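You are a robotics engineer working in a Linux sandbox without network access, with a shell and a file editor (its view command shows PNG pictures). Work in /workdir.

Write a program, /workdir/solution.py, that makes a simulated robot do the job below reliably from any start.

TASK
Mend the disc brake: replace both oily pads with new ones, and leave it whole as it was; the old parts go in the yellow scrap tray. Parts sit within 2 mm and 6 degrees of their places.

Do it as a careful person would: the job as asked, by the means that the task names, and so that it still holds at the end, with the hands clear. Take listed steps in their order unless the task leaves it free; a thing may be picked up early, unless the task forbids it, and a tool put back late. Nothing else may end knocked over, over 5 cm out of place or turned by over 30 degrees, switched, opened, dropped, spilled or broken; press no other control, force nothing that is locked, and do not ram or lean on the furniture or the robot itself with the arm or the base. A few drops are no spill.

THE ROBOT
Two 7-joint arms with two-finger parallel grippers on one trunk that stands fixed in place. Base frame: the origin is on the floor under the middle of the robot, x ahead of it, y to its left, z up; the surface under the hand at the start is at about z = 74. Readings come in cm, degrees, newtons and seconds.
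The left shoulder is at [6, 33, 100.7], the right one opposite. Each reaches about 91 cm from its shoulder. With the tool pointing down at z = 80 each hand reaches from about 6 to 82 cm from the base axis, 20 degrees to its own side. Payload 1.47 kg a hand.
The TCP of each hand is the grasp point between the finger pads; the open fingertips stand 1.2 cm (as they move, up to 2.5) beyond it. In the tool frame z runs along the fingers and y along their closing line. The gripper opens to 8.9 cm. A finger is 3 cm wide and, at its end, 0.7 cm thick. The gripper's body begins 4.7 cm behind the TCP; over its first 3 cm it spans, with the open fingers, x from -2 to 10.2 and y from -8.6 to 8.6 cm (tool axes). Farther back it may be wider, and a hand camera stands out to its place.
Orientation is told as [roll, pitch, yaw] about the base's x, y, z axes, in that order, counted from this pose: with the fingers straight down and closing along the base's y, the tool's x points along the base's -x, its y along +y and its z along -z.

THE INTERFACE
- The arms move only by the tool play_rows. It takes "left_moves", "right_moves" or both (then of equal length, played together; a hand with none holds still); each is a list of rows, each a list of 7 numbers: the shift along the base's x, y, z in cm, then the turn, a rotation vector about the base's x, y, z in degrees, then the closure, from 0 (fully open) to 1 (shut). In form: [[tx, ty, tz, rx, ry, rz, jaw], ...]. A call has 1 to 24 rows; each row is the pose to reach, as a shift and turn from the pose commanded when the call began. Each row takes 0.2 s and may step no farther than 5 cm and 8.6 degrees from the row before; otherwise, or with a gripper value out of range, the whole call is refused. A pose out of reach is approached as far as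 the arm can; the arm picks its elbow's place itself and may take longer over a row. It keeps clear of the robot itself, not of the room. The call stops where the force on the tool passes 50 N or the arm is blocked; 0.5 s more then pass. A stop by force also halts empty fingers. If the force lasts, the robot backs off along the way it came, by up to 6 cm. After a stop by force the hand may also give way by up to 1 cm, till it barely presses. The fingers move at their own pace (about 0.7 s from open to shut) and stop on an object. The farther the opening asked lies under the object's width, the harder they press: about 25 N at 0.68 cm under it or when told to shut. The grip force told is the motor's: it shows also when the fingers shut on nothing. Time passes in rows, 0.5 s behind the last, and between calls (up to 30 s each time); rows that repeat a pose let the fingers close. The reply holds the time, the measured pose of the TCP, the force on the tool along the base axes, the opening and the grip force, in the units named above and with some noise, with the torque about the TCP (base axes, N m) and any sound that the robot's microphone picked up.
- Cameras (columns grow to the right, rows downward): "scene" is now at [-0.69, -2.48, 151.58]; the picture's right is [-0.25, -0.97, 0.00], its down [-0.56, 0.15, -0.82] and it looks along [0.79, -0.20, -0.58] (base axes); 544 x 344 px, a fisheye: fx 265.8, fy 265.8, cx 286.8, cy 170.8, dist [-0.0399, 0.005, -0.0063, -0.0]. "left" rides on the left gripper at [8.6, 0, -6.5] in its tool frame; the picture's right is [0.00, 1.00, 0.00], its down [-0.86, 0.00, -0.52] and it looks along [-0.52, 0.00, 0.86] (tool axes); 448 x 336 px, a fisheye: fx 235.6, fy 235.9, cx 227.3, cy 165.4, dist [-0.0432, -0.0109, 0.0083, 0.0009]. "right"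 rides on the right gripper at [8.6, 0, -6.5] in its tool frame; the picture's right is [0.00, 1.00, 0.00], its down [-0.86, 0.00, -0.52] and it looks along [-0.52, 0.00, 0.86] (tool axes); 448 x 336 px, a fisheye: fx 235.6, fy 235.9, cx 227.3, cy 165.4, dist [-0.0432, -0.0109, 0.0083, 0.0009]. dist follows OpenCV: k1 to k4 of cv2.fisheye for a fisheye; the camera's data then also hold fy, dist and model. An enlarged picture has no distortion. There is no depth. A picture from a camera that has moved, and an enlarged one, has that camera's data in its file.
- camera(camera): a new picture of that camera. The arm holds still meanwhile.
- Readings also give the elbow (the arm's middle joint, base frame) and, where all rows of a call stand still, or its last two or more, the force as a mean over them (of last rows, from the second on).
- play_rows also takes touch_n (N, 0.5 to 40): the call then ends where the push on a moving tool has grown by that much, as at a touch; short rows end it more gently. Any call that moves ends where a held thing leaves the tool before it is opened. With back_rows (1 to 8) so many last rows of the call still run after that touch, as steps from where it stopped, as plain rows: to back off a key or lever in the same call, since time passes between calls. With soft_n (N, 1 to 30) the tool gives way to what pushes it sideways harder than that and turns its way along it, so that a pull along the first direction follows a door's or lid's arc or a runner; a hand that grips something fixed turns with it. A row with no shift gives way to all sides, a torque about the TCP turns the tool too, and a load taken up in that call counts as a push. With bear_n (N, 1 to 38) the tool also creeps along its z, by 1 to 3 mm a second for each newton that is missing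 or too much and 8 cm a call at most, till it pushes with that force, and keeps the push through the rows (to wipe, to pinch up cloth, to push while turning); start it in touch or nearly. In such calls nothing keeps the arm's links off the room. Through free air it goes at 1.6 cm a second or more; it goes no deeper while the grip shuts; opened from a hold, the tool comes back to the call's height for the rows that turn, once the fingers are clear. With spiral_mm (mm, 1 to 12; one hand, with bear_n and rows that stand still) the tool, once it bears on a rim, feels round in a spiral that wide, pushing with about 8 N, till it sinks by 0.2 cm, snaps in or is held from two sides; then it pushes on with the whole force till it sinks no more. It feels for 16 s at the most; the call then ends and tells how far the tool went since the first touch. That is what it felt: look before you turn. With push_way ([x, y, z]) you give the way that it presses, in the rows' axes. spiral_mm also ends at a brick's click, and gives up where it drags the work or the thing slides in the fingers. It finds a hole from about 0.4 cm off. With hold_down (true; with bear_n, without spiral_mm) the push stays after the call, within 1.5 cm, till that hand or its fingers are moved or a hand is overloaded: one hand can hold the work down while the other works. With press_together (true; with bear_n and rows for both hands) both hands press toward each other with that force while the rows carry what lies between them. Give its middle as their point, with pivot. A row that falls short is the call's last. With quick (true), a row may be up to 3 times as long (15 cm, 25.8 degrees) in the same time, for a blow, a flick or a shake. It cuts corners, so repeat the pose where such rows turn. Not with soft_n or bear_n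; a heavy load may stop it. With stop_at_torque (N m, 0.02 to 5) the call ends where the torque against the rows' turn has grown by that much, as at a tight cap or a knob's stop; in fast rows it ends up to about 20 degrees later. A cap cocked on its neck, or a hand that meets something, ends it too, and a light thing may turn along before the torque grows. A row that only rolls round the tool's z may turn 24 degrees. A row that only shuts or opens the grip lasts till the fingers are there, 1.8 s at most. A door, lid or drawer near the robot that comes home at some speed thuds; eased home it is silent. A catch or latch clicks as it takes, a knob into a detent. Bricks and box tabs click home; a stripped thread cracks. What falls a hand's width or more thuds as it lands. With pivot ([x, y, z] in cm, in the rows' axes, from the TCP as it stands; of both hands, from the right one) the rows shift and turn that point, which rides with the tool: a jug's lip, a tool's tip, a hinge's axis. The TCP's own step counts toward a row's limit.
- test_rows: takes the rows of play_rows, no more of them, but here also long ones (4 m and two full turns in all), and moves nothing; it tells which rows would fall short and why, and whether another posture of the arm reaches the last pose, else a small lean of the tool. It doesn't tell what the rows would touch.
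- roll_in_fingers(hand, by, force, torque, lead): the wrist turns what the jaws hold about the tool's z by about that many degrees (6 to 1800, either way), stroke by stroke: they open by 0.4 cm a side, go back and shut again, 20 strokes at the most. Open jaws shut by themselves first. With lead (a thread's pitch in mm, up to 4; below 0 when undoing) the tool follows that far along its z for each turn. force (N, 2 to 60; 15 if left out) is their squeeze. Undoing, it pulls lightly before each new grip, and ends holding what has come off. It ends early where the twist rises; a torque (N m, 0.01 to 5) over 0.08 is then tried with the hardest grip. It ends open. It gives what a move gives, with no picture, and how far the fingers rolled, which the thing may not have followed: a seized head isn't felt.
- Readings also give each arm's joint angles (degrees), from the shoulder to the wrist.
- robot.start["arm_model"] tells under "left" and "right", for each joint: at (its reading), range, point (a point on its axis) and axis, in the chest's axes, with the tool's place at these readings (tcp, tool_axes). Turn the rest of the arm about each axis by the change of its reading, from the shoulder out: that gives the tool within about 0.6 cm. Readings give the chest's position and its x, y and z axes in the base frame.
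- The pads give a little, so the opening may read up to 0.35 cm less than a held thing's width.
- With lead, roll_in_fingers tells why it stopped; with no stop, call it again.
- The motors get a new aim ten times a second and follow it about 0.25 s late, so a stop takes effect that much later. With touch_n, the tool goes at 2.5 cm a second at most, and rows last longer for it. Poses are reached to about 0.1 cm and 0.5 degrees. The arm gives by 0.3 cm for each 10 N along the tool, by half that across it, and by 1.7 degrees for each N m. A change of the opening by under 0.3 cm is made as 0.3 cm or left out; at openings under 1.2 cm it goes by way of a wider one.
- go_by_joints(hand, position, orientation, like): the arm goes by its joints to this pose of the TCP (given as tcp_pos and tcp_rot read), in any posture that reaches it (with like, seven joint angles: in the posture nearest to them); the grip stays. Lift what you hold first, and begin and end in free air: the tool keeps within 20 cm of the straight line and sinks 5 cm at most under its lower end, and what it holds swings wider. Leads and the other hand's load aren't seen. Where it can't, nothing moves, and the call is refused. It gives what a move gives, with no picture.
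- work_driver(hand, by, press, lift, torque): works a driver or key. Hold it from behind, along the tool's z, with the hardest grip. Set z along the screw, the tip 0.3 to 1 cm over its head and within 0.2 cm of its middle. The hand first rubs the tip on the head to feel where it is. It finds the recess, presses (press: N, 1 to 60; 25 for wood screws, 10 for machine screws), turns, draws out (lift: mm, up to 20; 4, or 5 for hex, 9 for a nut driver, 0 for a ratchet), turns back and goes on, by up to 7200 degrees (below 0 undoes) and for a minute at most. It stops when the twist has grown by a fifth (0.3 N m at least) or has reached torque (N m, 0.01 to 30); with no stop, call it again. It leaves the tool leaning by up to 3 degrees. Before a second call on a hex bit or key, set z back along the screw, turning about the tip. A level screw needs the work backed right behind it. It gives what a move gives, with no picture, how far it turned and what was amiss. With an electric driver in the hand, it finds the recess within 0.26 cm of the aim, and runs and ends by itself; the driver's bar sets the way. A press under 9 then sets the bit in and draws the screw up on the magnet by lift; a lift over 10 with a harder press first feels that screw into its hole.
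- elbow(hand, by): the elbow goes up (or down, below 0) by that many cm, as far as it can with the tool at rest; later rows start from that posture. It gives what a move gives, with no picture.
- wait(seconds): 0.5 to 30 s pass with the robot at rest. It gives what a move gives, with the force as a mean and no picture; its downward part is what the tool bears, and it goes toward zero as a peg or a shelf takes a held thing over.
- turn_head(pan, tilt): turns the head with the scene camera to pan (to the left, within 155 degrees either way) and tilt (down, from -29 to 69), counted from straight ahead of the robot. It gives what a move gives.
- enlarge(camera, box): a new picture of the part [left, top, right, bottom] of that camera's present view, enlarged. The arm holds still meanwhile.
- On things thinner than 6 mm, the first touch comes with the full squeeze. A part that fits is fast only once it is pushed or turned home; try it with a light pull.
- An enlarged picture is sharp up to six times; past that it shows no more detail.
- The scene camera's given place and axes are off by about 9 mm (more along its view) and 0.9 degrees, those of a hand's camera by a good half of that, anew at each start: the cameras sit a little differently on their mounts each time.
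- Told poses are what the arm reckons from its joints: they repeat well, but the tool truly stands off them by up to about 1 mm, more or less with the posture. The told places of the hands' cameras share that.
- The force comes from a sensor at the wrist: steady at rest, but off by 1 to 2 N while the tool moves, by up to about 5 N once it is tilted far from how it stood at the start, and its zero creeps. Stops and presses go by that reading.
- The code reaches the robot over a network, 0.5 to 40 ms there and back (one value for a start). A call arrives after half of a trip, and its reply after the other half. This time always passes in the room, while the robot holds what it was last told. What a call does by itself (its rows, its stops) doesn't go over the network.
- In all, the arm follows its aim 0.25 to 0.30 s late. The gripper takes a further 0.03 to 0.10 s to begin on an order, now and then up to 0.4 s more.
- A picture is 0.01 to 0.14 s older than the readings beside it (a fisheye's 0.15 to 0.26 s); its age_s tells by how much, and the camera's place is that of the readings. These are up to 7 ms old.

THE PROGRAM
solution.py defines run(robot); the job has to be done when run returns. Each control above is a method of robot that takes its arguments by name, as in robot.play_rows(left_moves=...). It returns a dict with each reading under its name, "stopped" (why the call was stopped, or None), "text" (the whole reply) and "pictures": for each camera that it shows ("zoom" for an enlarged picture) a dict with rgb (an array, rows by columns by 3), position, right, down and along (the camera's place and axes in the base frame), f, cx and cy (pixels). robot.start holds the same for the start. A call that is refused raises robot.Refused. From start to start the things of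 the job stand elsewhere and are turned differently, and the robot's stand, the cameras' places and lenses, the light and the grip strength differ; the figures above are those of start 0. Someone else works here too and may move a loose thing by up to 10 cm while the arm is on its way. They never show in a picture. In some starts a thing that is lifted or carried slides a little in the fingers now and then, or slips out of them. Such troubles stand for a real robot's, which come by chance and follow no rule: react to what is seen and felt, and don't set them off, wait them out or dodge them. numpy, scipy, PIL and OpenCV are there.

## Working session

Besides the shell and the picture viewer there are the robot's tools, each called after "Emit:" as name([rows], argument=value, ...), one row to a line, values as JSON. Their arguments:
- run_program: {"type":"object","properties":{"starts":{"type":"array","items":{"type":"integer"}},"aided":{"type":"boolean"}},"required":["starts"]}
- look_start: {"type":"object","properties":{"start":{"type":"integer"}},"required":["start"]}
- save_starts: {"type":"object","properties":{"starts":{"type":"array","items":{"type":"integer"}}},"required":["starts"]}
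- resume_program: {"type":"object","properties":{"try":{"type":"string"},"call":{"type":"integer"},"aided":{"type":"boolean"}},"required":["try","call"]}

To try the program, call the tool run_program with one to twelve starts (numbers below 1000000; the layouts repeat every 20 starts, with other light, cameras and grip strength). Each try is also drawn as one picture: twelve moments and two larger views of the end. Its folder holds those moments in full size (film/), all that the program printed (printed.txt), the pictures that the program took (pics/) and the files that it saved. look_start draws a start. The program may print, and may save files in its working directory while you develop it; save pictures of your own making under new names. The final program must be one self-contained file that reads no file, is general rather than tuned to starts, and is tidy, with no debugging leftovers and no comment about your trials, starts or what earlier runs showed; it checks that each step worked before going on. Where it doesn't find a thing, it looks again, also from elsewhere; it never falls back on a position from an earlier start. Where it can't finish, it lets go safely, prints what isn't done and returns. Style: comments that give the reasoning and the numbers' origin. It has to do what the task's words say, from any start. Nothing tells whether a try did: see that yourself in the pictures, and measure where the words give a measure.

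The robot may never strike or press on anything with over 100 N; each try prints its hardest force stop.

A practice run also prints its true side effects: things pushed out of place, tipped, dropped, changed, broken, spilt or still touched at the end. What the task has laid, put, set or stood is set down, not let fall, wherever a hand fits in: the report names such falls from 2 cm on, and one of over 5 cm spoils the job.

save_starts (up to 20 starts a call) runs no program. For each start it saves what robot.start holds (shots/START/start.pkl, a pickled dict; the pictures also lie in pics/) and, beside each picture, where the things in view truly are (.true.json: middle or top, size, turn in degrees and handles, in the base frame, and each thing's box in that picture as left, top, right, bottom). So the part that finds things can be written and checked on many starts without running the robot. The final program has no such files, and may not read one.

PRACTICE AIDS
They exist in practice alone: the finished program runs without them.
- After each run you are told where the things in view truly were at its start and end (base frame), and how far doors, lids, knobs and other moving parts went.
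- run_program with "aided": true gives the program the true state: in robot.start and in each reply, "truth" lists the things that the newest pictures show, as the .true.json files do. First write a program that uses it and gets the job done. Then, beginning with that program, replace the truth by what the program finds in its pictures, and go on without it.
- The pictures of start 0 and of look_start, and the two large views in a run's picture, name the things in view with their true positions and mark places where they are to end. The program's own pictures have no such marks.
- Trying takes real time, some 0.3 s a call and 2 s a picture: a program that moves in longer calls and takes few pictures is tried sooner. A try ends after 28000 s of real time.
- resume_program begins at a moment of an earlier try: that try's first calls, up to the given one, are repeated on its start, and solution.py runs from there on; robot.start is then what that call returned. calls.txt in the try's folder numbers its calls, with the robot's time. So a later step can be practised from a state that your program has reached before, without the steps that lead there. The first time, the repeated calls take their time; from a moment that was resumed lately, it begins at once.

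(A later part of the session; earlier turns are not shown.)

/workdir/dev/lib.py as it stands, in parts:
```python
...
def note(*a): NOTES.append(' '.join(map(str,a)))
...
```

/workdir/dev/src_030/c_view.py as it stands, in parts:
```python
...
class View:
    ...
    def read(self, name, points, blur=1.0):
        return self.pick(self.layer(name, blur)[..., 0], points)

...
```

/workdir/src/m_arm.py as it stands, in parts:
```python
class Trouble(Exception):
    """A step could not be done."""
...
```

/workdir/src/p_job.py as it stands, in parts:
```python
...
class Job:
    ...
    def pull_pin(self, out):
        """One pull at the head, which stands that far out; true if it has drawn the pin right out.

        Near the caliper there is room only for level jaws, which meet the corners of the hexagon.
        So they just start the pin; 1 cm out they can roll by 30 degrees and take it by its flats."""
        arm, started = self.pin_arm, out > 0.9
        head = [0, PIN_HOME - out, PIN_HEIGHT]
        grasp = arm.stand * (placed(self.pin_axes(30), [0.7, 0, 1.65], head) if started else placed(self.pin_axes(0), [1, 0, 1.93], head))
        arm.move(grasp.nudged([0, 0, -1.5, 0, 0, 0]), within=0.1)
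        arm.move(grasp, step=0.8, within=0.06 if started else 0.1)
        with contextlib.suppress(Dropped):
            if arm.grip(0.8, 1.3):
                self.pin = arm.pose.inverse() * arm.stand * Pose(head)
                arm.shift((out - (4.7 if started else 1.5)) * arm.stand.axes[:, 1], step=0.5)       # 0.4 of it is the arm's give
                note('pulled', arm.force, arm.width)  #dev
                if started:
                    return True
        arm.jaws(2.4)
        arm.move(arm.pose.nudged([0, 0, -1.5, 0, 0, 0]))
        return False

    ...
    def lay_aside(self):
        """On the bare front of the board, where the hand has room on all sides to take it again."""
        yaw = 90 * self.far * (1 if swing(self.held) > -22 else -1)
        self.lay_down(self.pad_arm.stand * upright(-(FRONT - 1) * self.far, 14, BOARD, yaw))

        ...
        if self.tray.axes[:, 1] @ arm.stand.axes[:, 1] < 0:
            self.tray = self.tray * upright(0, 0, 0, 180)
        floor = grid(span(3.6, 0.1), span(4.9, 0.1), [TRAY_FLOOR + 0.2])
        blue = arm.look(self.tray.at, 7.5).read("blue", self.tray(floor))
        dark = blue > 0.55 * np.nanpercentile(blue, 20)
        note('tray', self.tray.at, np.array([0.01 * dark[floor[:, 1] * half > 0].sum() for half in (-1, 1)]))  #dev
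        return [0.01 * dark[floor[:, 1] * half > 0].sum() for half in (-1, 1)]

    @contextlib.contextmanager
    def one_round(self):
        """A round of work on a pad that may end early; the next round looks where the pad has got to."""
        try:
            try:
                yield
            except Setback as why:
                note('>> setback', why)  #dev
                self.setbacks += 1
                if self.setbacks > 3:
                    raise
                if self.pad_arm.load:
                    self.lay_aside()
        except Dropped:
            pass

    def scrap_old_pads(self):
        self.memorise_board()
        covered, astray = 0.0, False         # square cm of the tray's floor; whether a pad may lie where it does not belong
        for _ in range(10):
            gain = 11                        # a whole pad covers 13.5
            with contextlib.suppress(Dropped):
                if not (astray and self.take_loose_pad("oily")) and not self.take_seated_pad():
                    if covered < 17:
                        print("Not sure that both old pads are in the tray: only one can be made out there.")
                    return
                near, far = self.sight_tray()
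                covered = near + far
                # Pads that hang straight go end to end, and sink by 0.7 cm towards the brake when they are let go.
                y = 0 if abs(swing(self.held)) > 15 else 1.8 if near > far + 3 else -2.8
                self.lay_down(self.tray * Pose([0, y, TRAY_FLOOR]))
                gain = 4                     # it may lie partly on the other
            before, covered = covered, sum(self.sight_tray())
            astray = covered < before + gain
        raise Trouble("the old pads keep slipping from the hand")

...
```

```bash
cd /workdir; cat src/m_arm.py src/n_grasp.py src/a_geom.py
```

```text
class Trouble(Exception):
    """A step could not be done."""


class Dropped(Trouble):
    """What a hand held has left it."""


FULL_OPENING = 8.9
DOWN = np.diag([-1.0, 1.0, -1.0])            # the tool's axes at roll, pitch and yaw 0


def pointing(yaw, pitch=0):
    """Tool axes: fingers down and then tipped by pitch, which lifts the camera; at yaw 90 the camera is on the -Y side."""
    return turn(Z, yaw) @ turn(Y, pitch) @ DOWN


def placed(axes, point, at):
    """The tool pose with these axes that brings a point of the tool to at."""
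    return Pose(at - axes @ point, axes)


class Arm:
    def __init__(self, robot, name):
        self.robot, self.name, self.reading = robot, name, robot.start
        self.side = 1 if name == "left" else -1
        self.lens = robot.start["pictures"][name]
        self.eye = self.pose.inverse() * View(self.lens).told
        self.mount = np.zeros(6)         # the camera's offset from its told place, once calibrated
        self.stand = None                # the brake's stand as this arm's camera saw it last
        self.closure = 0.0
        self.load = 0.0                  # the width of what it holds

    @property
    def pose(self):
        angles = self.reading[self.name + "_tcp_rot"]
        return Pose(self.reading[self.name + "_tcp_pos"], Rotation.from_euler("xyz", angles, degrees=True).as_matrix() @ DOWN)

    @property
    def width(self):
        return self.reading[self.name + "_width"]

    @property
    def force(self):
        return np.array(self.reading[self.name + "_force"])

    @property
    def torque(self):
        """In N cm."""
        return 100 * np.array(self.reading[self.name + "_ft_torque"])

    def call(self, control, **arguments):
        reply = getattr(self.robot, control)(**arguments)
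        self.reading = {**self.reading, **reply}
        if self.load and self.width < 0.6 * self.load:
            self.load = 0.0
            raise Dropped(f"the {self.name} hand lost what it held")
        return reply

    def shift(self, by, spin=(0, 0, 0), step=3.5, **options):
        """One straight move; a last row repeats its end so that the arm is at rest afterwards."""
        change = np.r_[by, spin]
        count = min(23, 1 + int(max(np.linalg.norm(by) / step, np.linalg.norm(spin) / 8)))
        rows = [[*(change * min(1, (k + 1) / count)).tolist(), self.closure] for k in range(count + 1)]
        stopped = self.call("play_rows", **{self.name + "_moves": rows}, **options)["stopped"]
        if stopped and not options and "left the tool" not in stopped:
            raise Trouble(f"the {self.name} hand ran into something ({stopped})")

    def towards(self, goal, step=3.5, **options):
        """Straight to the goal, or as near as the arm reaches."""
        self.shift(goal.at - self.pose.at, rotvec(goal.axes @ self.pose.axes.T), step, **options)

    def move(self, goal, step=3.5, within=0.3):
        """A straight move through free air, repeated until it is that near."""
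        for _ in range(3):
            self.towards(goal, step)
            miss = np.linalg.norm(goal.at - self.pose.at)
            if miss < within:
                break
        if miss > 0.5:
            raise Trouble(f"the {self.name} hand can't reach {goal.at.round(1)}")

    def rise(self, height):
        """Straight up to at least that height of the TCP, or as far as the arm reaches."""
        if self.pose.at[2] < height - 0.3:
            self.shift((height - self.pose.at[2]) * Z, step=2.5)

    def creep(self, way, goal, limit, step=0.2):
        """Feels its way to the goal in short steps; gives the distance still to go when the push reached limit.

        The force is read at rest, where it is good to 0.3 N, and a step of 0.2 cm adds at most 7 N.
        The joints stick and slip by 0.05 cm, so a step makes good only half of a sideways miss.
        To what rubs from the side it gives way, by the arm's own give of 0.015 cm per newton."""
        across = np.eye(3) - np.outer(way, way)
        zero = self.force
        for _ in range(4 + int((goal - self.pose.at) @ way / step)):
            push, left = self.force - zero, (goal - self.pose.at) @ way
            note('      creep %.2f' % left, across @ (self.pose.at - goal), push)  #dev
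            if left < 0.05 or -push @ way > limit:
                break
            if np.linalg.norm(across @ push) > 1:
                goal = self.pose.at + left * way + 0.03 * across @ push
            self.shift(min(step, left + 0.05) * way + 0.5 * across @ (goal - self.pose.at))
        return (goal - self.pose.at) @ way

    def lower(self, goal):
        """Straight down to 0.6 cm under the goal, or until it barely touches; gives how far above the goal it stopped."""
        self.towards(goal.shifted(0.8 * Z), step=1, touch_n=6)
        if self.pose.at[2] < goal.at[2] + 1 and self.creep(-Z, goal.at - 0.6 * Z, limit=2) > 0.05:
            self.shift(0.1 * Z)
        return self.pose.at[2] - goal.at[2]

    def jaws(self, opening):
        self.load, self.closure = 0.0, float(1 - opening / FULL_OPENING)
        self.shift(np.zeros(3))

    def grip(self, narrowest, widest):
        """Shuts the fingers; true if they stopped on something of the right width."""
        self.jaws(0)
        note('grip', self.name, self.width, self.force)  #dev
        self.load = self.width if narrowest < self.width < widest else 0.0
        return bool(self.load)

    def posture(self, goal):
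        """Joint angles for that pose with the elbow up, far from every joint's limit; and by how much they miss it."""
        model = self.robot.start["arm_model"][self.name]
        goal = Pose(self.robot.start["chest position"], np.transpose(self.robot.start["chest axes"])).inverse() * goal
        ahead, aside, _ = goal.at - model["point"][0]
        yaw = np.degrees(np.arctan2(-goal.axes[0, 1], goal.axes[1, 1]))
        roll = np.clip((self.side * yaw + 30) % 360 - 180, -160, 160)         # the last joint reads -60 at yaw 90
        natural = np.array([20 - self.side * np.degrees(np.arctan2(aside, ahead)), 20, -25, 100, 0, 70, roll])

        def misses(joints):
            tool = Pose()
            for axis, point, angle in zip(model["axis"], model["point"], joints - model["at"]):
                tool = tool * Pose(point, turn(axis, angle)) * Pose(np.negative(point))
            tool = tool * Pose(model["tcp"], np.transpose(model["tool_axes"]))
            return np.r_[tool.at - goal.at, 0.3 * rotvec(tool.axes @ goal.axes.T), 0.001 * (joints - natural) * [1, 0, 2, 0, 1, 0, 0.3]]

        low, high = np.transpose(model["range"])
        found = least_squares(misses, natural, bounds=(low + 12, high - 12), max_nfev=60)
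        return found.x, np.linalg.norm(found.fun[:6])

    def reaches(self, goal):
        return self.posture(goal)[1] < 0.1

    def travel(self, goal):
        """A long move in free air by the joints, which also undoes the drift of posture that rows bring."""
        angles = Rotation.from_matrix(goal.axes @ DOWN).as_euler("xyz", degrees=True)
        joints, miss = self.posture(goal)
        for _ in range(3):
            try:
                self.call("go_by_joints", hand=self.name, position=goal.at.tolist(), orientation=angles.tolist(), like=joints.tolist())
                break
            except self.robot.Refused as why:
                note('>> refused', why, miss)  #dev
                if miss > 0.1:
                    raise Trouble(f"the {self.name} hand can't go to {goal.at.round(1)} ({why})") from None
                # The goal is in reach, but the joints' way would swing too wide: half of it is done in a straight line.
                self.shift((goal.at - self.pose.at) / 2, rotvec(goal.axes @ self.pose.axes.T) / 2)
        self.move(goal)

    def with_eye_at(self, at, axes):
        return placed(axes, self.eye.at, at)

    def look(self, point, radius):
        """An enlarged picture of everything within radius of the point."""
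        x, y, depth = (self.pose * self.eye).local(point)
        size = np.array(self.lens["rgb"].shape[1::-1])
        # in a fisheye picture the distance from the centre goes with the angle off the axis
        middle = [self.lens["cx"], self.lens["cy"]] + self.lens["f"] * unit(np.array([x, y])) * np.arctan2(np.hypot(x, y), depth)
        half = np.clip(self.lens["f"] * np.arctan(radius / np.linalg.norm([x, y, depth])), size[0] / 12, size[1] / 2 - 1)
        middle = np.clip(middle, half, size - half)
        box = [int(edge) for edge in (*(middle - half), *(middle + half))]
        view = View(self.call("enlarge", camera=self.name, box=box)["pictures"]["zoom"], self.mount)
        view.finger_row = view.pixels(self.pose([2.2, 0, 2.6]))[1]          # no finger shows above this row
        return view
PAD_OPENING = 5.2                            # 0.5 cm of air on either side of a pad's head
# Ways to take a loose thing: the jaws' opening, the width between the two edges that they meet
# (as a vector in the thing's frame), and the ends of the line midway between those edges.
HOLDS = {"head": (PAD_OPENING, 4.06 * X, 0.75 * Z, 1.95 * Z),
         "body": (PAD_OPENING, 3.17 * X, -2.8 * Z, -0.7 * Z),
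         "ends": (5.9, 4.8 * Z, PAD_MIDDLE - 1.5 * X, PAD_MIDDLE + 1.5 * X),
         "faces": (2.4, 0.5 * Y, PAD_HEAD - 2 * X, PAD_HEAD + 2 * X),
         "pin": (2.2, 0.95 * X, -0.5 * Y, 0.5 * Y)}


def fingertips(opening):
    """How far the fingertips stand beyond the TCP: they swing on links, from 1.2 cm when open to 2.5 when almost shut."""
    return 2.5 - 1.3 * ((opening - 1.6) / (FULL_OPENING - 1.6)) ** 2


def hand_points(opening):
    """The underside of the hand: two fingers that thicken towards their knuckles, and the body with 0.5 cm to spare."""
    x, side, up, outer = grid(span(1.5, 0.5), [-1, 1], np.arange(0, 6.6, 0.5), [0, 0.5, 1]).T
    thickness = np.interp(up, [0, 3.5, 6.5], [0.7, 1.6, 5.5])
    fingers = np.column_stack([x, side * (opening / 2 + outer * thickness), fingertips(opening) - up])
    return np.r_[fingers, grid(np.arange(-2, 10.3, 0.6), span(3.5, 0.5), [-4.2])]


def clearance(points, boxes, margin):
    """How far the points could sink before one meets a box, each given by the pose of its top and its half sides."""
    return min(np.min(z[(abs(x) < half_x + margin) & (abs(y) < half_y + margin)], initial=99)
               for top, half_x, half_y in boxes for x, y, z in [top.local(points).T])


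def swing(held):
    """By how many degrees a held pad's foot has swung from straight ahead of the fingers towards the camera."""
    return np.degrees(np.arctan2(-held.axes[0, 2], -held.axes[2, 2]))


def held_by_head(held):
    return abs(held.axes[1, 0]) > 0.95 and abs(held(PAD_HEAD)[0]) < 1.7 and 0 < held(PAD_HEAD)[2] < 2.8


def plan_grasps(thing, holds, boxes):
    """Ways to come straight down on a thing in any attitude and take it by two opposite edges.

    Gives (bite, hold, tool pose), where bite is the share of those edges that lies 0.25 cm deep between the fingers."""
    for hold in holds:
        opening, width, *ends = HOLDS[hold]
        hand, tip, line = hand_points(opening), fingertips(opening), np.linspace(*ends, 12)
        edges = thing(np.r_[line - width / 2, line + width / 2])
        for side, pitch, offset in grid([-1, 1], [-15, 0, 15, 30, 45], span(1, 0.5)):
            across = side * thing.axes @ unit(width)
            if abs(across[2]) > 0.6:
                continue
            ahead = unit(across[2] * across - Z)
            axes = np.column_stack([np.cross(across, ahead), across, ahead]) @ turn(Y, pitch)
            tool = placed(axes, [offset, 0, tip - 0.7], edges.mean(0))
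            tool = tool.shifted(max(0, -clearance(tool(hand), boxes, 0.3)) * Z)
            x, _, z = tool.local(edges).T
            bite = (np.clip((tip + PAD_FACE - z) / 0.3, 0, 1) * (abs(x) < 1.4)).reshape(2, -1).mean(1).min()
            yield bite - 0.002 * abs(pitch) - 0.05 * abs(offset), hold, tool
import contextlib
import functools

import cv2
import numpy as np
from scipy.ndimage import map_coordinates, maximum_filter
from scipy.optimize import least_squares
from scipy.spatial.transform import Rotation

X, Y, Z = np.eye(3)


def turn(axis, degrees=1.0):
    """Rotation matrix (or a stack of them) for the rotation vector axis * degrees."""
    return Rotation.from_rotvec(np.multiply.outer(degrees, axis), degrees=True).as_matrix()


def rotvec(axes):
    return Rotation.from_matrix(axes).as_rotvec(degrees=True)


def unit(v):
    return v / np.maximum(np.linalg.norm(v, axis=-1, keepdims=True), 1e-9)


def grid(*ranges):
    """Every combination of the given values, one per row."""
    return np.stack(np.meshgrid(*ranges, indexing="ij"), -1).reshape(-1, len(ranges)).astype(float)


def span(half, step):
    n = round(half / step)
    return np.arange(-n, n + 1) * step


class Pose:
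    """A frame: its origin and its axes (as columns), told in the parent frame."""

    def __init__(self, at=(0, 0, 0), axes=np.eye(3)):
        self.at, self.axes = np.array(at, float), np.array(axes, float)

    def __call__(self, points):
        return np.asarray(points, float) @ self.axes.T + self.at

    def __mul__(self, other):
        return Pose(self(other.at), self.axes @ other.axes)

    def inverse(self):
        return Pose(-self.axes.T @ self.at, self.axes.T)

    def local(self, points):
        return (np.asarray(points, float) - self.at) @ self.axes

    def shifted(self, by):
        return Pose(self.at + by, self.axes)

    def nudged(self, six):
        """Shifted by six[:3] and turned by the rotation vector six[3:], both in its own axes."""
        return self * Pose(six[:3], turn(six[3:]))


def angle_between(pose, other):
    return np.linalg.norm(rotvec(pose.axes @ other.axes.T))
```

```bash
cd /workdir; python3 - <<'E'
import re
p='src/m_arm.py'; s=open(p).read()
s=s.replace('''    """What a hand held has left it."""

''','''    """What a hand held has left it."""


class Collided(Trouble):
    """A hand met something where its way should have been free."""

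''')
s=s.replace('raise Trouble(f"the {self.name} hand ran into something','raise Collided(f"the {self.name} hand ran into something')
open(p,'w').write(s)
p='src/p_job.py'; s=open(p).read()
a=s.index('    @contextlib.contextmanager'); b=s.index('    def scrap_old_pads')
s=s[:a]+'''    @contextlib.contextmanager
    def one_round(self):
        """A round of work on a pad that may end early; the next round looks where the pad has got to.

        After a setback the pad is laid aside, to be taken anew. After a collision it is not safe to go on."""
        with contextlib.suppress(Dropped):
            try:
                yield
            except (Dropped, Collided):
                raise
            except Trouble:
                note('>> setback', traceback.format_exc())  #dev
                self.setbacks += 1
                if self.setbacks > 3:
                    raise
                if self.pad_arm.load:
                    self.lay_aside()

'''+s[b:]
s=s.replace('''            with contextlib.suppress(Dropped):
                if not (astray and''','''            with self.one_round():
                if not (astray and''')
s=s.replace('''            with contextlib.suppress(Dropped):
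                if not (attempt and''','''            with self.one_round():
                if not (attempt and''')
open(p,'w').write(s)
E
grep -n "one_round\|Collided" src/*.py; cat src/c_view.py src/d_plate.py
```

```text
src/m_arm.py:9:class Collided(Trouble):
src/m_arm.py:71:            raise Collided(f"the {self.name} hand ran into something ({stopped})")
src/p_job.py:634:    def one_round(self):
src/p_job.py:641:            except (Dropped, Collided):
src/p_job.py:656:            with self.one_round():
src/p_job.py:715:            with self.one_round():
FAINT_EDGE = 0.02       # change of log brightness per pixel; about three times the grain


class View:
    """An enlarged (hence undistorted) picture and where it was taken from."""

    def __init__(self, picture, mount=np.zeros(6)):
        self.rgb = picture["rgb"].astype(np.float32)
        self.size = np.array(self.rgb.shape[1::-1])
        self.focal = picture["f"]
        self.centre = np.array([picture["cx"], picture["cy"]])
        u, _, vt = np.linalg.svd(np.column_stack([picture[k] for k in ("right", "down", "along")]))
        self.told = Pose(picture["position"], u @ vt)
        self.camera = self.told.nudged(mount)
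        self.focus = 1.0                 # or a picture of weights, to count only the edges of some parts
        self._layers = {}

    def pixels(self, points, camera=None):
        p = (camera or self.camera).local(points)
        return self.centre + self.focal * p[..., :2] / np.maximum(p[..., 2:], 1.0)

    def inside(self, pixels, margin=2):
        return ((pixels >= margin) & (pixels < self.size - 1 - margin)).all(-1)

    def scale(self, point):
        """Pixels per cm at that point."""
        return self.focal / np.linalg.norm(point - self.camera.at)

    def layer(self, name, blur=1.0):
        """One colour measure of the picture, as rows x columns x channels.

        They are logarithms or ratios, so that a shadow or a dim start does not weaken an edge;
        the 12 grey levels added keep the grain of the darkest parts from blowing up."""
        key = name, round(blur, 1)
        if key not in self._layers:
            r, g, b = np.log(cv2.GaussianBlur(self.rgb, (0, 0), max(blur, 0.6)) + 12).transpose(2, 0, 1)
            self._layers[key] = np.dstack({
                "warm": [r - b],                              # wood is warm, the plate and steel are not
                "red": [r - g],
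                "bright": [(r + g + b) / 3],
                "blue": [b - g],                              # far below zero on the tray and the pin's head
                "wood": [np.exp(r) / 100 - 0.6 * np.exp(b) / 100],   # bright and warm
                "tint": [(r + g + b) / 15, r - b, r - g],     # for edges of shiny steel, with highlights near them
                "any": [(r + g + b) / 3, r - b, r - g],       # for an edge of unknown colours
            }[name])
        return self._layers[key]

    def pick(self, image, points):
        """The image's values where the points show (nearest pixel); NaN outside the picture."""
        px = np.rint(self.pixels(points)).astype(np.int32)
        values = image[np.clip(px[..., 1], 0, self.size[1] - 1), np.clip(px[..., 0], 0, self.size[0] - 1)]
        values[~self.inside(px, 0)] = np.nan
        return values

    def read(self, name, points, blur=1.0):
        return self.pick(self.layer(name, blur)[..., 0], points)

    def edge_maps(self, slack):
        """For eight directions: how clearly an edge runs that way within slack pixels (-1 to 1)."""
        key = "edges", int(round(slack))
        if key not in self._layers:
            layer = self.layer("any", 1.0 + 0.15 * key[1])
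            dy, dx = np.gradient(layer, axis=(0, 1))
            across = [np.tanh(np.linalg.norm(dy * np.cos(a) - dx * np.sin(a), axis=-1) / FAINT_EDGE) for a in np.arange(8) * np.pi / 8]
            maps = np.array([self.focus * across[k] * (across[k] - across[k - 4]) for k in range(8)], np.float32)
            near = cv2.getStructuringElement(cv2.MORPH_ELLIPSE, (key[1] // 2 * 2 + 1,) * 2)
            maps = [cv2.GaussianBlur(cv2.dilate(m, near), (0, 0), 0.5 + key[1] / 3) for m in maps]
            self._layers[key] = np.pad(maps, ((0, 0), (1, 1), (1, 1)))
        return self._layers[key]

    def edge_score(self, points, along, shifts, slack):
        """For each shift of the model: the mean evidence for its edges, to within slack cm."""
        maps = self.edge_maps(slack * self.scale(points.mean(0) + shifts.mean(0)))
        middle = points + shifts.mean(0)
        run = self.pixels(middle + 0.02 * along) - self.pixels(middle)
        way = np.rint(np.arctan2(run[:, 1], run[:, 0]) * 8 / np.pi).astype(int) % 8
        p = self.camera.local(points).astype(np.float32) + (shifts @ self.camera.axes).astype(np.float32)[:, None]
        column, row = (np.clip(p[..., k] * np.float32(self.focal) / np.maximum(p[..., 2], 1) + np.float32(self.centre[k] + 1.5),
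                               0, self.size[k] + 1).astype(np.int32) for k in (0, 1))
        return maps[way, row, column].mean(1)

    def find_edges(self, name, pixels, normals, reach, signed):
        """Along each normal, the offset (within +-reach pixels) and the strength of the best edge."""
        steps = span(reach + 1, 0.5)
        along = normals[:, ::-1] * [1, -1]
        line = (pixels[:, None, None] + steps[:, None, None] * normals[:, None, None]
                + np.array([-1.5, 0, 1.5])[:, None] * along[:, None, None])
        layer = self.layer(name)
        profile = np.stack([map_coordinates(layer[..., c], [line[..., 1], line[..., 0]], order=1, mode="nearest").mean(2)
                            for c in range(layer.shape[2])], -1)
        slope = np.gradient(profile, 0.5, axis=1)
        slope = slope[..., 0] if signed else np.linalg.norm(slope, axis=-1)
        # of two edges of like strength the nearer one is the more likely
        k = np.clip((slope * (1 - 0.5 * (steps / (reach + 1)) ** 2)).argmax(1), 1, len(steps) - 2)
        a, b, c = (slope[np.arange(len(k)), k + d] for d in (-1, 0, 1))
        peak = np.clip(0.25 * (a - c) / np.minimum(a - 2 * b + c, -1e-9), -0.5, 0.5)
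        return steps[k] + peak, b


def fit_edges(views, model, guess, spread, layer, reaches, faint, signed=False, start=None):
    """Moves a model's edges onto the pictures' edges.

    model(x, i) gives the camera pose, points and outward directions across the edges for view i;
    spread is how far each number may plausibly be from its guess; reaches (cm) narrow round by round.
    Returns the numbers and, per view, which points have an edge within a pixel of them."""
    x = np.array(guess if start is None else start, float)
    for reach in reaches:
        marks = []
        for i, view in enumerate(views):
            camera, points, along, out = model(x, i)
            px = view.pixels(points, camera)
            normal = unit(view.pixels(points + 0.02 * along, camera) - px)[:, ::-1] * [1, -1]
            if signed:
                normal *= np.sign(((view.pixels(points + 0.02 * out, camera) - px) * normal).sum(1))[:, None]
            reach_px = max(2.0, reach * view.scale(points.mean(0)))
            offset, strength = view.find_edges(layer, px, normal, reach_px, signed)
            weight = view.inside(px, 4) * np.clip(strength / faint - 0.5, 0, 1)
            marks.append((px + offset[:, None] * normal, normal, weight, max(0.5, reach_px / 5)))

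        def misses(x):
            return [((view.pixels(*model(x, i)[1::-1]) - m[0]) * m[1]).sum(1) for i, (view, m) in enumerate(zip(views, marks))]

        for _ in range(3):      # reweighted least squares with Cauchy weights
            weights = [m[2] / np.hypot(m[3], miss) for m, miss in zip(marks, misses(x))]
            x = least_squares(lambda x: np.concatenate([w * miss for w, miss in zip(weights, misses(x))] + [(x - guess) / spread]),
                              x, x_scale=spread, max_nfev=3).x
    return x, [(m[2] > 0.3) & (abs(miss) < 1.2) for m, miss in zip(marks, misses(x))]
def upright(x, y, z, yaw):
    return Pose([x, y, z], turn(Z, yaw))


class Slab:
    """A level rectangle that stands out from the wooden board; its frame lies in the middle of its top."""

    def __init__(self, name, half_x, half_y, corner, wall, coarse, fine, sharp):
        self.name, self.wall, self.coarse, self.fine, self.sharp = name, wall, coarse, fine, sharp
        self.half = np.array([half_x, half_y])
        rows = []
        for out, half, length in ((X, half_x, half_y), (-X, half_x, half_y), (Y, half_y, half_x), (-Y, half_y, half_x)):
            along = np.cross(Z, out)
            rows += [(half * out + s * along, along, out) for s in np.linspace(corner - length, length - corner, 24)]
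        self.points, self.along, self.out = (np.array(column) for column in zip(*rows))

    def walls_shown(self, eye):
        return ((eye - self.points) * self.out).sum(1) > 0.3

    def clean_edges(self, pose, eye):
        """The upper edges whose wall is hidden: a wall in view mirrors the wood and blurs the outline."""
        keep = ~self.walls_shown(pose.local(eye))
        return self.points[keep], self.along[keep], self.out[keep]

    def search(self, view, near, reach, twist):
        """The pose within reach cm and twist degrees of near at which the outline has the most contrast."""
        outline = (self.points - np.outer(self.walls_shown(near.local(view.camera.at)), self.wall * Z))[::2]
        shifts = grid(span(reach, 0.4), span(reach, 0.4), [0])[:, None]
        best = -1, near
        for yaw in span(twist, 3):
            pose = near * upright(0, 0, 0, yaw)
            outer, inner = (view.read(self.coarse, pose(outline + side * self.out[::2]) + shifts, 0.15 * view.scale(near.at))
                            for side in (0.45, -0.45))
            score = np.nan_to_num(np.clip((outer - inner) / 0.3, -0.5, 1)).mean(1)
            if score.max() > best[0]:
                best = score.max(), pose.shifted(shifts[score.argmax(), 0])
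        return best

    def fit(self, view, near, reach=1.2, twist=6):
        """The exact pose at near's height, or None where the picture does not bear it out."""
        score, pose = self.search(view, near, reach, twist)
        points, along, out = self.clean_edges(pose, view.camera.at)

        def model(x, _):
            p = pose * upright(*x)
            return view.camera, p(points), along @ p.axes.T, out @ p.axes.T

        reaches = (0.4, 0.2, 0.08) if self.sharp else (0.7, 0.6)      # a rounded rim shows 0.15 cm wider or narrower with the light
        x, (hits,) = fit_edges([view], model, np.zeros(4), np.array([1, 1, 0.02, 5]), self.fine, reaches, 0.03, True)
        note(self.name, 'score %.2f' % score, hits.reshape(-1, 24).mean(1).round(2))  #dev
        return pose * upright(*x) if score > 0.6 and (hits.mean() > 0.55 or not self.sharp) else None


PLATE = Slab("brake stand", 6.0, 6.0, corner=0.6, wall=1.0, coarse="warm", fine="wood", sharp=True)
TRAY = Slab("scrap tray", 4.15, 5.4, corner=1.2, wall=2.0, coarse="blue", fine="blue", sharp=False)


def calibrate(views, near):
    """The plate's pose and the camera's offset on its mount, from several views of the plate."""
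    rough = [PLATE.search(view, near, 3.2, 6)[1] for view in views]
    outlines = [PLATE.clean_edges(pose, view.told.at) for view, pose in zip(views, rough)]

    def model(x, i):
        # x: the plate (4), the mount (6), and per view how far the arm stood off its told place (3)
        plate = near * upright(*x[:4])
        points, along, out = outlines[i]
        camera = views[i].told.nudged(x[4:10]).shifted(x[10 + 3 * i:13 + 3 * i])
        return camera, plate(points), along @ plate.axes.T, out @ plate.axes.T

    def off_rough(x):
        return np.concatenate([(view.pixels(*model(x, i)[1::-1]) - view.pixels(rough[i](outlines[i][0]), view.told))[::12].ravel() / 8
                               for i, view in enumerate(views)] + [x / spread])

    spread = np.r_[3, 3, 2, 10, [0.6] * 6, [0.05] * 3 * len(views)]
    x = least_squares(off_rough, np.zeros(len(spread)), loss="soft_l1", x_scale=spread).x
    x, hits = fit_edges(views, model, np.zeros(len(spread)), spread, "wood", (0.7, 0.3, 0.12, 0.08), 0.03, True, start=x)
    return near * upright(*x[:4]), x[4:10], np.concatenate(hits).mean()


def ring(radius):
    return turn(Z, np.arange(0, 360, 15)) @ (radius * X)


def likeliest_stand(view, height):
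    """The best place for a red thing on a cool plate amid warm wood, and how clear it is.

    The leaflet shows red brakes on plates too, but amid paper."""
    cells = grid(np.arange(20, 85), np.arange(-55, 56), [height])
    blur = 0.5 * view.scale(cells.mean(0))
    inner, outer = (np.median(np.nan_to_num(view.read("warm", cells[:, None] + ring(r), blur)), 1) for r in (5.2, 8.6))
    red = np.nan_to_num(view.read("red", cells + 4 * Z, blur))
    score = np.minimum(outer - inner, red)
    return cells[score.argmax()], score.max()


def likeliest_tray(view, stand):
    cells = stand(grid(span(35, 1), span(35, 1), [0]))
    yellow = np.nan_to_num(-view.read("blue", cells, 2 * view.scale(stand.at)))
    return cells[yellow.argmax()]
```

```bash
cd /workdir; cat src/e_pad.py src/f_pin.py src/g_spots.py src/h_loose.py; cat dev/build.py
```

```text
# A pad's own frame: origin in the pin hole, X across, Y towards the fins, Z up to the head.
# The sizes are read off enlarged pictures; the outline is (half width, height) from foot to top.
PAD_OUTLINE = np.array([(1.585, -2.845), (1.585, -0.655), (1.09, -0.255), (1.09, 0.56), (2.045, 0.735), (2.01, 1.955)])
PAD_FOOT, PAD_TOP, PAD_WIDTH = -2.845, 1.955, 4.2
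PAD_MIDDLE, PAD_HEAD = -0.45 * Z, 1.35 * Z
PAD_FACE, PAD_HOLE = 0.075, 0.24                 # half the sheet's thickness; the hole's radius
LINING = np.array([(-1.5, -0.275, -2.8), (1.5, -PAD_FACE, -1.13)])      # opposite corners
FIN, FIN_PITCH = np.array([(-0.11, PAD_FACE, 0.825), (0.11, 0.42, 1.84)]), 0.45


def dots(corners, counts):
    """Evenly spread points on a chain of straight edges, each with its edge's direction."""
    corners = np.array(corners, float)
    return [(a + (b - a) * (k + 0.5) / n, unit(b - a))
            for a, b, n in zip(corners, corners[1:], np.broadcast_to(counts, len(corners) - 1)) for k in range(n)]


def pad_edges():
    marks = []
    for y in (-PAD_FACE, PAD_FACE):
        for side in (-1, 1):
            outline = [(0, y, PAD_FOOT), *((side * x, y, z) for x, z in PAD_OUTLINE), (0, y, PAD_TOP)]
            marks += dots(outline, (8, 12, 5, 5, 5, 4, 8))
        marks += [(spin @ (PAD_HOLE, y, 0), spin @ Z) for spin in turn(Y, np.arange(0, 360, 30))]
    (x0, y0, z0), (x1, y1, z1) = LINING
    marks += dots([(x0, y0, z0), (x1, y0, z0), (x1, y0, z1), (x0, y0, z1), (x0, y0, z0)], (12, 6, 12, 6))
    marks += dots([(x0, y1, z1), (x1, y1, z1)], 12)
    for middle in np.arange(-4, 5) * FIN_PITCH:
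        (x0, y0, z0), (x1, y1, z1) = FIN + middle * X
        marks += dots([(x0, y0, z1), (x0, y1, z1), (x0, y1, z0), (x1, y1, z0), (x1, y1, z1), (x1, y0, z1), (x0, y0, z1)], (2, 2, 1, 2, 2, 1))
        marks += dots([(x0, y1, z1), (x1, y1, z1)], 1)
    return tuple(np.array(column) for column in zip(*marks))


PAD_POINTS, PAD_ALONG = pad_edges()


def in_box(points, corners):
    return ((points > corners[0]) & (points < corners[1])).all(-1)


def in_pad(points):
    x, y, z = np.moveaxis(points, -1, 0)
    sheet = (abs(y) < PAD_FACE) & (abs(x) < np.interp(z, *PAD_OUTLINE.T[::-1], 0, 0)) & (np.hypot(x, z) > PAD_HOLE)
    nearest_fin = np.clip(np.rint(x / FIN_PITCH), -4, 4) * FIN_PITCH
    return sheet | in_box(points, LINING) | in_box(points - nearest_fin[..., None] * X, FIN)


@functools.cache
def pad_shows_from(eye):
    rays = unit(np.array(eye) - PAD_POINTS)[:, None] * np.geomspace(0.02, 2.5, 30)[:, None]
    return ~in_pad(PAD_POINTS[:, None] + rays).any(1)


def pad_shows(view, pose, above):
    """Which of the pad's edge points are not hidden by itself, and lie above that height of it."""
    eye = np.rint(14 * unit(pose.local(view.camera.at)))
    return pad_shows_from(tuple(eye)) & (PAD_POINTS[:, 2] > above)


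def search_pad(views, poses, shifts, slack, above=-9, every=1):
    """Scores each pose at each shift; gives (score, pose at its best shift), the best first."""
    found = []
    for pose in poses:
        score = 0
        for view in views:
            shows = np.flatnonzero(pad_shows(view, pose.shifted(shifts.mean(0)), above))[::every]
            score = score + view.edge_score(pose(PAD_POINTS[shows]), PAD_ALONG[shows] @ pose.axes.T, shifts, slack) / len(views)
        found.append((score.max(), pose.shifted(shifts[score.argmax()])))
    return sorted(found, key=lambda f: -f[0])


def fit_pad(views, pose, spread, above=-9):
    """The pad's exact pose, and the share of its edge points that the pictures bear out."""
    shows = [pad_shows(view, pose, above) for view in views]

    def model(x, i):
        # x: the pad (6) and, with several views, how far the arm stood off its told place in each (3)
        p = pose.nudged(x[:6])
        camera = views[i].camera.shifted(x[6 + 3 * i:9 + 3 * i] if len(views) > 1 else 0)
        return camera, p(PAD_POINTS[shows[i]]), PAD_ALONG[shows[i]] @ p.axes.T, None

    spread = np.r_[spread, [0.04] * 3 * len(views) * (len(views) > 1)]
    x, hits = fit_edges(views, model, np.zeros(len(spread)), spread, "any", (0.08, 0.06, 0.04, 0.04), FAINT_EDGE)
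    return pose.nudged(x[:6]), np.concatenate(hits).mean()
# The pin's own frame: origin in the middle of its head, Y along the shaft. (y, radius) of its profile:
PIN_PROFILE = np.array([(0.565, 0.15), (3.77, 0.15), (4.135, 0.05)])
HEAD_HALF, HEAD_RADIUS, PIN_TIP = 0.565, 0.5, 4.135
PIN_HEIGHT, PIN_HOME = 6.38, -2.185          # in the stand's frame: the holes' axis, and the head when home


def pin_edges(pose, eye):
    """The outline of the shaft and the cone as seen from eye."""
    across = unit(np.cross(Y, pose.local(eye)))
    marks = [mark for side in (-1, 1) for mark in dots([y * Y + side * r * across for y, r in PIN_PROFILE], (30, 8))]
    marks += dots([PIN_TIP * Y - 0.05 * across, PIN_TIP * Y + 0.05 * across], 3)
    points, along = (np.array(column) for column in zip(*marks))
    return pose(points), along @ pose.axes.T


def find_pin(views, near, pivot):
    """The held pin's pose from two cameras, and how well it fits. It may have shifted, or swung about the jaws' axis, pivot."""
    shifts = grid(span(0.4, 0.05), span(0.4, 0.1), span(0.4, 0.05)) @ near.axes.T
    best = -1, near
    for swing in span(24, 2):
        pose = Pose(near.at, turn(pivot, swing) @ near.axes)
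        score = sum(view.edge_score(*pin_edges(pose, view.camera.at), shifts, 0.04) for view in views)
        if score.max() > best[0]:
            best = score.max(), pose.shifted(shifts[score.argmax()])

    def model(x, i):
        return views[i].camera, *pin_edges(best[1].nudged(x), views[i].camera.at), None

    x, hits = fit_edges(views, model, np.zeros(6), np.array([0.2, 0.2, 0.2, 3, 0.01, 3]), "tint", (0.12, 0.08, 0.05, 0.04), FAINT_EDGE)
    note('pin score %.2f' % (best[0] / len(views)), [round(float(h.mean()), 2) for h in hits])  #dev
    return best[1].nudged(x), min(h.mean() for h in hits)


def gold_coloured(view):
    """A picture that is 1 where there is as little blue as on the pin's head, and 0 on wood."""
    return np.clip(-view.layer("blue")[..., 0] - 0.4, 0, 0.5) / 0.5


def find_head(view, stand):
    """Where along the holes' axis the pin's gold head is, and how clearly it is gold."""
    ys = np.arange(-5.2, -1, 0.02)
    facing = unit((stand.local(view.camera.at) - PIN_HEIGHT * Z) * [1, 0, 1])
    skin = (turn(Y, span(40, 10)) @ facing) * HEAD_RADIUS + PIN_HEIGHT * Z
    gold = np.nan_to_num(view.pick(gold_coloured(view), stand(ys[:, None, None] * Y + skin))).mean(1)
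    off = abs(ys[:, None] - ys)
    fits = ((off < HEAD_HALF) - 1.0 * (off > HEAD_HALF) * (off < 1.5 * HEAD_HALF)) @ gold * 0.02 / (2 * HEAD_HALF)
    return ys[fits.argmax()], fits.max()
BOARD = -1.05           # the board's top in the stand's frame


def find_spots(view, centre, reach):
    """Places of pad-sized things: patches that differ in colour from the surface around them."""
    cell = 0.2
    count = len(span(reach, cell))
    points = centre.at + grid(span(reach, cell), span(reach, cell), [0])
    odd = 0
    for name, weight in (("warm", 1.0), ("red", 1.5), ("bright", 0.4)):      # shadows change brightness alone
        plan = view.read(name, points, 0.1 * view.scale(centre.at)).reshape(count, count)
        levels = np.clip(128 + 60 * np.nan_to_num(plan - np.nanmedian(plan)), 0, 255).astype(np.uint8)
        odd = odd + np.nan_to_num(weight * (levels / 60 - cv2.medianBlur(levels, 41) / 60) + 0 * plan) ** 2
    odd = cv2.GaussianBlur(np.clip(np.sqrt(odd) / 0.2 - 0.6, 0, 1), (0, 0), 1.2 / cell)
    peaks = (odd == cv2.dilate(odd, np.ones((15, 15)))) & (odd > 0.15)
    return [points[k] for k in sorted(np.flatnonzero(peaks), key=lambda k: -odd.flat[k])]


def find_standing_pad(view, spot, stand):
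    """A pad that stands on its foot on the board within 2 cm of the spot, and how well it fits."""
    at = np.r_[spot[:2], stand.at[2] + BOARD - PAD_FOOT]
    poses = [Pose(at, stand.axes @ turn(Z, yaw)) for yaw in range(0, 360, 10)]
    found = search_pad([view], poses, grid(span(2, 0.2), span(2, 0.2), [0]), 0.15)
    fits = []
    for _, rough in found[:4]:
        poses = [rough * upright(0, 0, 0, yaw) for yaw in span(6, 3)]
        score, pose = search_pad([view], poses, grid(span(0.55, 0.06), span(0.3, 0.06), [0]) @ rough.axes.T, 0.06)[0]
        fits.append((score, pose))
    note('standing', [round(float(f[0]), 2) for f in found[:4] + fits])  #dev
    return fit_pad([view], max(fits, key=lambda f: f[0])[1], [0.2, 0.2, 0.04, 2, 1, 3])
# (brightness, warmth, redness) of a pad's sheet and of its lining, less those of the board's wood, and their scatter.
PAD_COLOURS = {"new": [((0.2, -0.43, -0.14), (0.6, 0.16, 0.08)), ((-0.37, 0.47, 0.32), (0.3, 0.16, 0.1))],
               "oily": [((-1.35, 0.13, 0.09), (0.45, 0.2, 0.1)), ((-1.6, -0.35, -0.1), (0.45, 0.15, 0.08))]}


def pad_coloured(view, kind, wood):
    """A picture that is 1 where the colour is that of such a pad."""
    colour = view.layer("any", 1.5) - wood
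    return np.max([np.exp(-(((colour - mean) / scatter) ** 2).sum(-1) ** 2 / 2) for mean, scatter in PAD_COLOURS[kind]], 0)


def newly_there(view, before, stand, wood):
    """A picture that is 1 where something has come to lie since an earlier view from the same place.

    Colour alone would miss a new pad that stands on edge, for its steel then mirrors the wood."""
    corners = stand(grid([-9, 9], [-9, 9], [BOARD]))
    warp = cv2.getPerspectiveTransform(*(np.float32(each.pixels(corners)) for each in (before, view)))
    now, old = view.layer("any", 1.5), before.layer("any", 1.5)
    near = np.ones((1 + 2 * int(0.25 * view.scale(stand.at)),) * 2)          # the views agree to 0.25 cm
    low, high = (cv2.warpPerspective(bound(old, near), warp, now.shape[1::-1], borderValue=(limit,) * 3)
                 for bound, limit in ((cv2.erode, -9), (cv2.dilate, 9)))
    change = np.minimum(*(np.linalg.norm(off * [0.4, 1, 1.5], axis=-1) for off in (now - np.clip(now, low, high), now - wood)))
    return np.clip(change / 0.1 - 0.7, 0, 1)


def find_patches(views, masks, stand, radius):
    """Places where the views agree on a patch of about that radius in their masks, the clearest first."""
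    ranges = span(18, 0.5), span(40, 0.5), np.arange(-1, 9)
    cells = grid(*ranges)
    seen = []
    for view, mask in zip(views, masks):
        blur = 0.5 * radius * view.scale(stand.at)
        patches = cv2.GaussianBlur(mask, (0, 0), blur) - cv2.GaussianBlur(mask, (0, 0), 3.3 * blur)
        patches[max(0, int(view.finger_row)):] = np.nan
        seen.append(view.pick(patches, stand(cells)))
    borne = (cells[:, 2] < 2) | (np.hypot(*cells.T[:2]) < 6)                 # only the caliper can hold a thing higher up
    score = (np.nansum(seen, 0) / np.maximum(np.isfinite(seen).sum(0), 2) * borne).reshape([len(r) for r in ranges])
    peaks = sorted(np.flatnonzero((score == maximum_filter(score, (9, 9, 21))) & (score > 0.1)), key=lambda k: -score.flat[k])
    note('patches', [(cells[k].tolist(), round(float(score.flat[k]), 2)) for k in peaks[:8]])  #dev
    return stand(cells[peaks])


def find_loose_pad(views, spot, kind, wood, floor):
    """A pad in any attitude with its middle within 2 cm of the spot, and how well it fits.

    It rests on an edge or is wedged in a slot, so the first search keeps its width, its length or its thickness level."""
    for view in views:
        near = cv2.GaussianBlur(pad_coloured(view, kind, wood), (0, 0), 0.2 * view.scale(spot))
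        view.focus = np.clip(near / 0.15, 0.3, 1)
    finer = []
    for axis, level, keep in ((X, np.eye(3), 20), (X, turn(Y, 90), 10), (Y, np.eye(3), 10)):
        poses = [Pose(spot, turn(Z, yaw) @ turn(axis, tip) @ level) * Pose(-PAD_MIDDLE) for yaw, tip in grid(*[np.arange(0, 360, 15)] * 2)]
        poses = [pose.shifted(max(0, floor - pose(PAD_POINTS)[:, 2].min()) * Z) for pose in poses]      # its shadow pulls the spot down
        for _, rough in search_pad(views, poses, grid(span(1.8, 0.3), span(1.8, 0.3), span(1, 1)), 0.25, every=3)[:keep]:
            poses = [rough.nudged(np.r_[0, 0, 0, spin]) for spin in grid(*[span(7, 7)] * 3)]
            finer.append(search_pad(views, poses, grid(span(0.3, 0.1), span(0.3, 0.1), span(0.6, 0.3)), 0.1, every=2)[0])
    spread = [0.3, 0.3, 0.3, 6, 6, 6]
    fits = [fit_pad(views, fit_pad(views, pose, spread)[0], spread) for _, pose in sorted(finer, key=lambda f: -f[0])[:7]]
    note('loose fits', [round(float(f[1]), 2) for f in fits])  #dev
    return max(fits, key=lambda f: f[1])


def find_loose_pin(views, spot):
    """The pin lying or leaning with its head within 1 cm of the spot, and how well it fits."""
    cells = spot + grid(*[span(1.2, 0.06)] * 3)
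    gold = sum(np.nan_to_num(view.pick(cv2.GaussianBlur(gold_coloured(view), (0, 0), 0.35 * view.scale(spot)), cells)) for view in views)
    poses = [Pose(cells[gold.argmax()], turn(Z, yaw) @ turn(X, tilt)) for yaw, tilt in grid(np.arange(0, 360, 2), np.arange(-28, 45, 4))]
    shifts = grid(*[span(0.06, 0.06)] * 3)
    scores = [np.mean([view.edge_score(*pin_edges(pose, view.camera.at), shifts, 0.06) for view in views], 0).max() for pose in poses]
    return poses[np.argmax(scores)], max(scores) * (gold.max() > 0.3 * len(views))
import glob,sys,re
mode=sys.argv[1] if len(sys.argv)>1 else 'dev'
s='\n\n'.join(open(f).read() for f in sorted(glob.glob('/workdir/src/*.py')))
if mode=='final': s=''.join(l for l in s.splitlines(True) if not l.rstrip().endswith('#dev'))
else:
    s+=open('/workdir/dev/wrap.py').read()
    for f in sys.argv[2:]: s+=open(f).read()
compile(s,'solution.py','exec'); open('/workdir/solution.py','w').write(s); print(mode,len(s.splitlines()),'lines')
```

```bash
cd /workdir; python3 dev/build.py dev; cat dev/wrap.py | head -80; cat dev/inject.py | head -70
```

```text
dev 1623 lines


# ---------------------------------------------------------------- dev harness
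import os, pickle, traceback, time as _time
np.set_printoptions(suppress=True, linewidth=200, precision=2)
_D = dict(n=0, t=0, truth=[], log=None)
def note(*a):
    if _D['log'] is None: _D['log'] = open('log.txt', 'w', buffering=1)
    print('%3d %5.1f' % (_D['n'], _D['t']), *a, file=_D['log'])
def _things(name): return [t for t in _D['truth'] if t['name'] in name]
def check_stand(arm):
    c = _things(('brake caliper',))
    if c:
        arm.err = (arm.stand.at - c[0]['centre'] + [0, 0, 2.85])
        note('   stand err', arm.name, arm.err, 'yaw %.1f (%.0f)' % (np.degrees(np.arctan2(arm.stand.axes[1, 0], arm.stand.axes[0, 0])), c[0]['yaw']), c[0]['centre'])
def check_pad(arm, pad):
    c = _things(('oily pad', 'new silver pad')); m = pad([0, .07, -.445])
    if c:
        t = min(c, key=lambda t: np.linalg.norm(t['centre'] - m)); note('   pad err', m - t['centre'], 'rel', m - t['centre'] - arm.err, t['name'], t['tilt'], t['yaw'])
def check_pin(arm, pin):
    c = _things(('pad pin',))
    if c: note('   pin err', pin([0, 1.785, 0]) - (np.array(c[0]['centre']) - _things(('brake caliper',))[0]['centre'] + [0, 0, 2.85]), c[0]['tilt'], c[0]['yaw'])
def check_loose_pin(arm, pin):
    c = _things(('pad pin',))
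    if c: note('   pin err', pin([0, 1.785, 0]) - c[0]['centre'] - arm.err, c[0]['tilt'], c[0]['yaw'])
_look = Arm.look
def _look2(self, *a):
    v = _look(self, *a); v.file = os.path.abspath('p%03d.pkl' % _D['n']); v.n = _D['n']; return v
Arm.look = _look2
_call = Arm.call
def _call2(self, *a, **k):
    try: return _call(self, *a, **k)
    except Dropped: note('>> dropped', self.name, self.stand.local(self.pose.at)); raise
Arm.call = _call2
def _pack(v): return ('P', v.at, v.axes) if isinstance(v, Pose) else [_pack(x) for x in v] if isinstance(v, list) else v
def _unpack(v): return Pose(v[1], v[2]) if isinstance(v, tuple) and isinstance(v[0], str) else [_unpack(x) for x in v] if isinstance(v, list) else v
class _Robot:
    def __init__(self, robot): self._r = robot; self.start = robot.start; self.Refused = robot.Refused; self.state = dict(robot.start); _D['states'] = open('states.pkl', 'wb'); pickle.dump(dict(robot.start), open('start.pkl', 'wb'))
    def __getattr__(self, name):
        def call(**kw):
            r = getattr(self._r, name)(**kw); _D['n'] += 1; _D['t'] = r.get('time_s', _D['t']); self.state.update(r)
            if 'truth' in r: _D['truth'] = r['truth']
            ex = [x for x in r['text'].split('\n') if x.startswith('heard') or 'out of reach' in x]
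            if r['stopped'] or ex: note('   !', name, (r['stopped'] or '')[:150], ex)
            if name == 'enlarge':
                z = dict(r['pictures']['zoom']); z.update(hand=kw['camera'], truth=r.get('truth', []), state={k: v for k, v in self.state.items() if k.startswith(('left_', 'right_'))})
                arm = [a for a in _D['job'].arms if a.name == kw['camera']]
                if arm: z.update(mount=arm[0].mount, stand=arm[0].stand and (arm[0].stand.at, arm[0].stand.axes))
                pickle.dump(z, open('p%03d.pkl' % _D['n'], 'wb'))
            j = _D['job']; pk = lambda d: {k: _pack(v) for k, v in d.items() if k not in ('robot', 'arms', 'pad_arm', 'pin_arm', 'reading', 'lens', 'before')}
            if j.before and j.before is not _D.get('saved'): _D['saved'] = j.before; pickle.dump({h: [dict(rgb=v.rgb.astype(np.uint8), f=v.focal, cx=v.centre[0], cy=v.centre[1], position=v.camera.at, right=v.camera.axes[:, 0], down=v.camera.axes[:, 1], along=v.camera.axes[:, 2]) for v in vs] for h, vs in j.before.items()}, open('before%04d.pkl' % _D['n'], 'wb'))
            pickle.dump((_D['n'], pk(vars(j)), [pk(vars(a)) for a in j.arms]), _D['states']); _D['states'].flush()
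            return r
        return call
_init = Job.__init__
def _init2(self, robot): _D['job'] = self; _init(self, robot)
Job.__init__ = _init2
_run = run
def run(robot):
    t = _time.process_time(); _run(_Robot(robot)); note('end; cpu %.0f' % (_time.process_time() - t))

def resume(robot, run, n):
    first = pickle.load(open(f'/workdir/runs/{run}/start.pkl', 'rb')); now = robot.start
    R = _Robot(robot); R.start = first; pickle.dump(first, open('start.pkl', 'wb')); job = Job(R); _D['n'] = n; _D['truth'] = now.get('truth', [])
    f = open(f'/workdir/runs/{run}/states.pkl', 'rb')
    while True:
        k, js, arms = pickle.load(f)
        if k == n: break
    up = lambda d: {k: _unpack(v) for k, v in d.items()}
    vars(job).update(up(js))
    for a, d in zip(job.arms, arms): vars(a).update(up(d)); a.reading = {**first, **now}; a.err = getattr(a, 'err', np.zeros(3))
    import glob; bs = [b for b in sorted(glob.glob(f'/workdir/runs/{run}/before*.pkl')) if int('0' + b.split('before')[1][:-4]) <= n + 1]
    if bs: job.before = {h: [View(p) for p in ps] for h, ps in pickle.load(open(bs[-1], 'rb')).items()}
    return job

# dev only: lets go of a carried thing at a random point of its way
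import random, zlib
PLAN = dict(old=0.9, new=0.6, pin=0.2)
_get = _Robot.__getattr__
def _inject(self, name):
    plain = _get(self, name)
    if name != 'play_rows': return plain
    def call(**kw):
        I = _D.setdefault('inj', dict(rnd=random.Random(zlib.crc32(self._r.start['pictures']['left']['rgb'].tobytes()) + SALT), left=None, right=None, n={}))
        key = [k for k in kw if k.endswith('_moves')][0]; job = _D['job']; arm = [a for a in job.arms if a.name == key[:-6]][0]
        if not arm.load: I[arm.name] = None; return plain(**kw)
        kind = 'pin' if arm is job.pin_arm else 'new' if job.blocks else 'old'
        if I[arm.name] is None:
            n = I['n'][kind] = I['n'].get(kind, 0) + 1
            I[arm.name] = I['rnd'].uniform(*REACH[kind]) if I['rnd'].random() < PLAN[kind] * 0.6 ** (n - 1) else 1e9
        rows = np.array(kw[key]); path = np.linalg.norm(rows[:, :3], axis=1)
        if len(kw) > 1 or path[-1] < max(I[arm.name], 1.5): I[arm.name] -= path[-1]; return plain(**kw)
        k = min(int(np.argmax(path >= I[arm.name])), len(rows) - 2); I[arm.name] = None
        rows = rows[:k + 2]; rows[k:, 6] = 1 - (arm.load + 0.9) / FULL_OPENING
        note('>> INJECT', kind)
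        plain(**{key: rows.tolist()}); return plain(**{key: [[0, 0, 0, 0, 0, 0, 1.0]] * 2})
    return call
_Robot.__getattr__ = _inject
REACH = dict(old=(1, 32), new=(1, 28), pin=(5, 70)); SALT = 2
```

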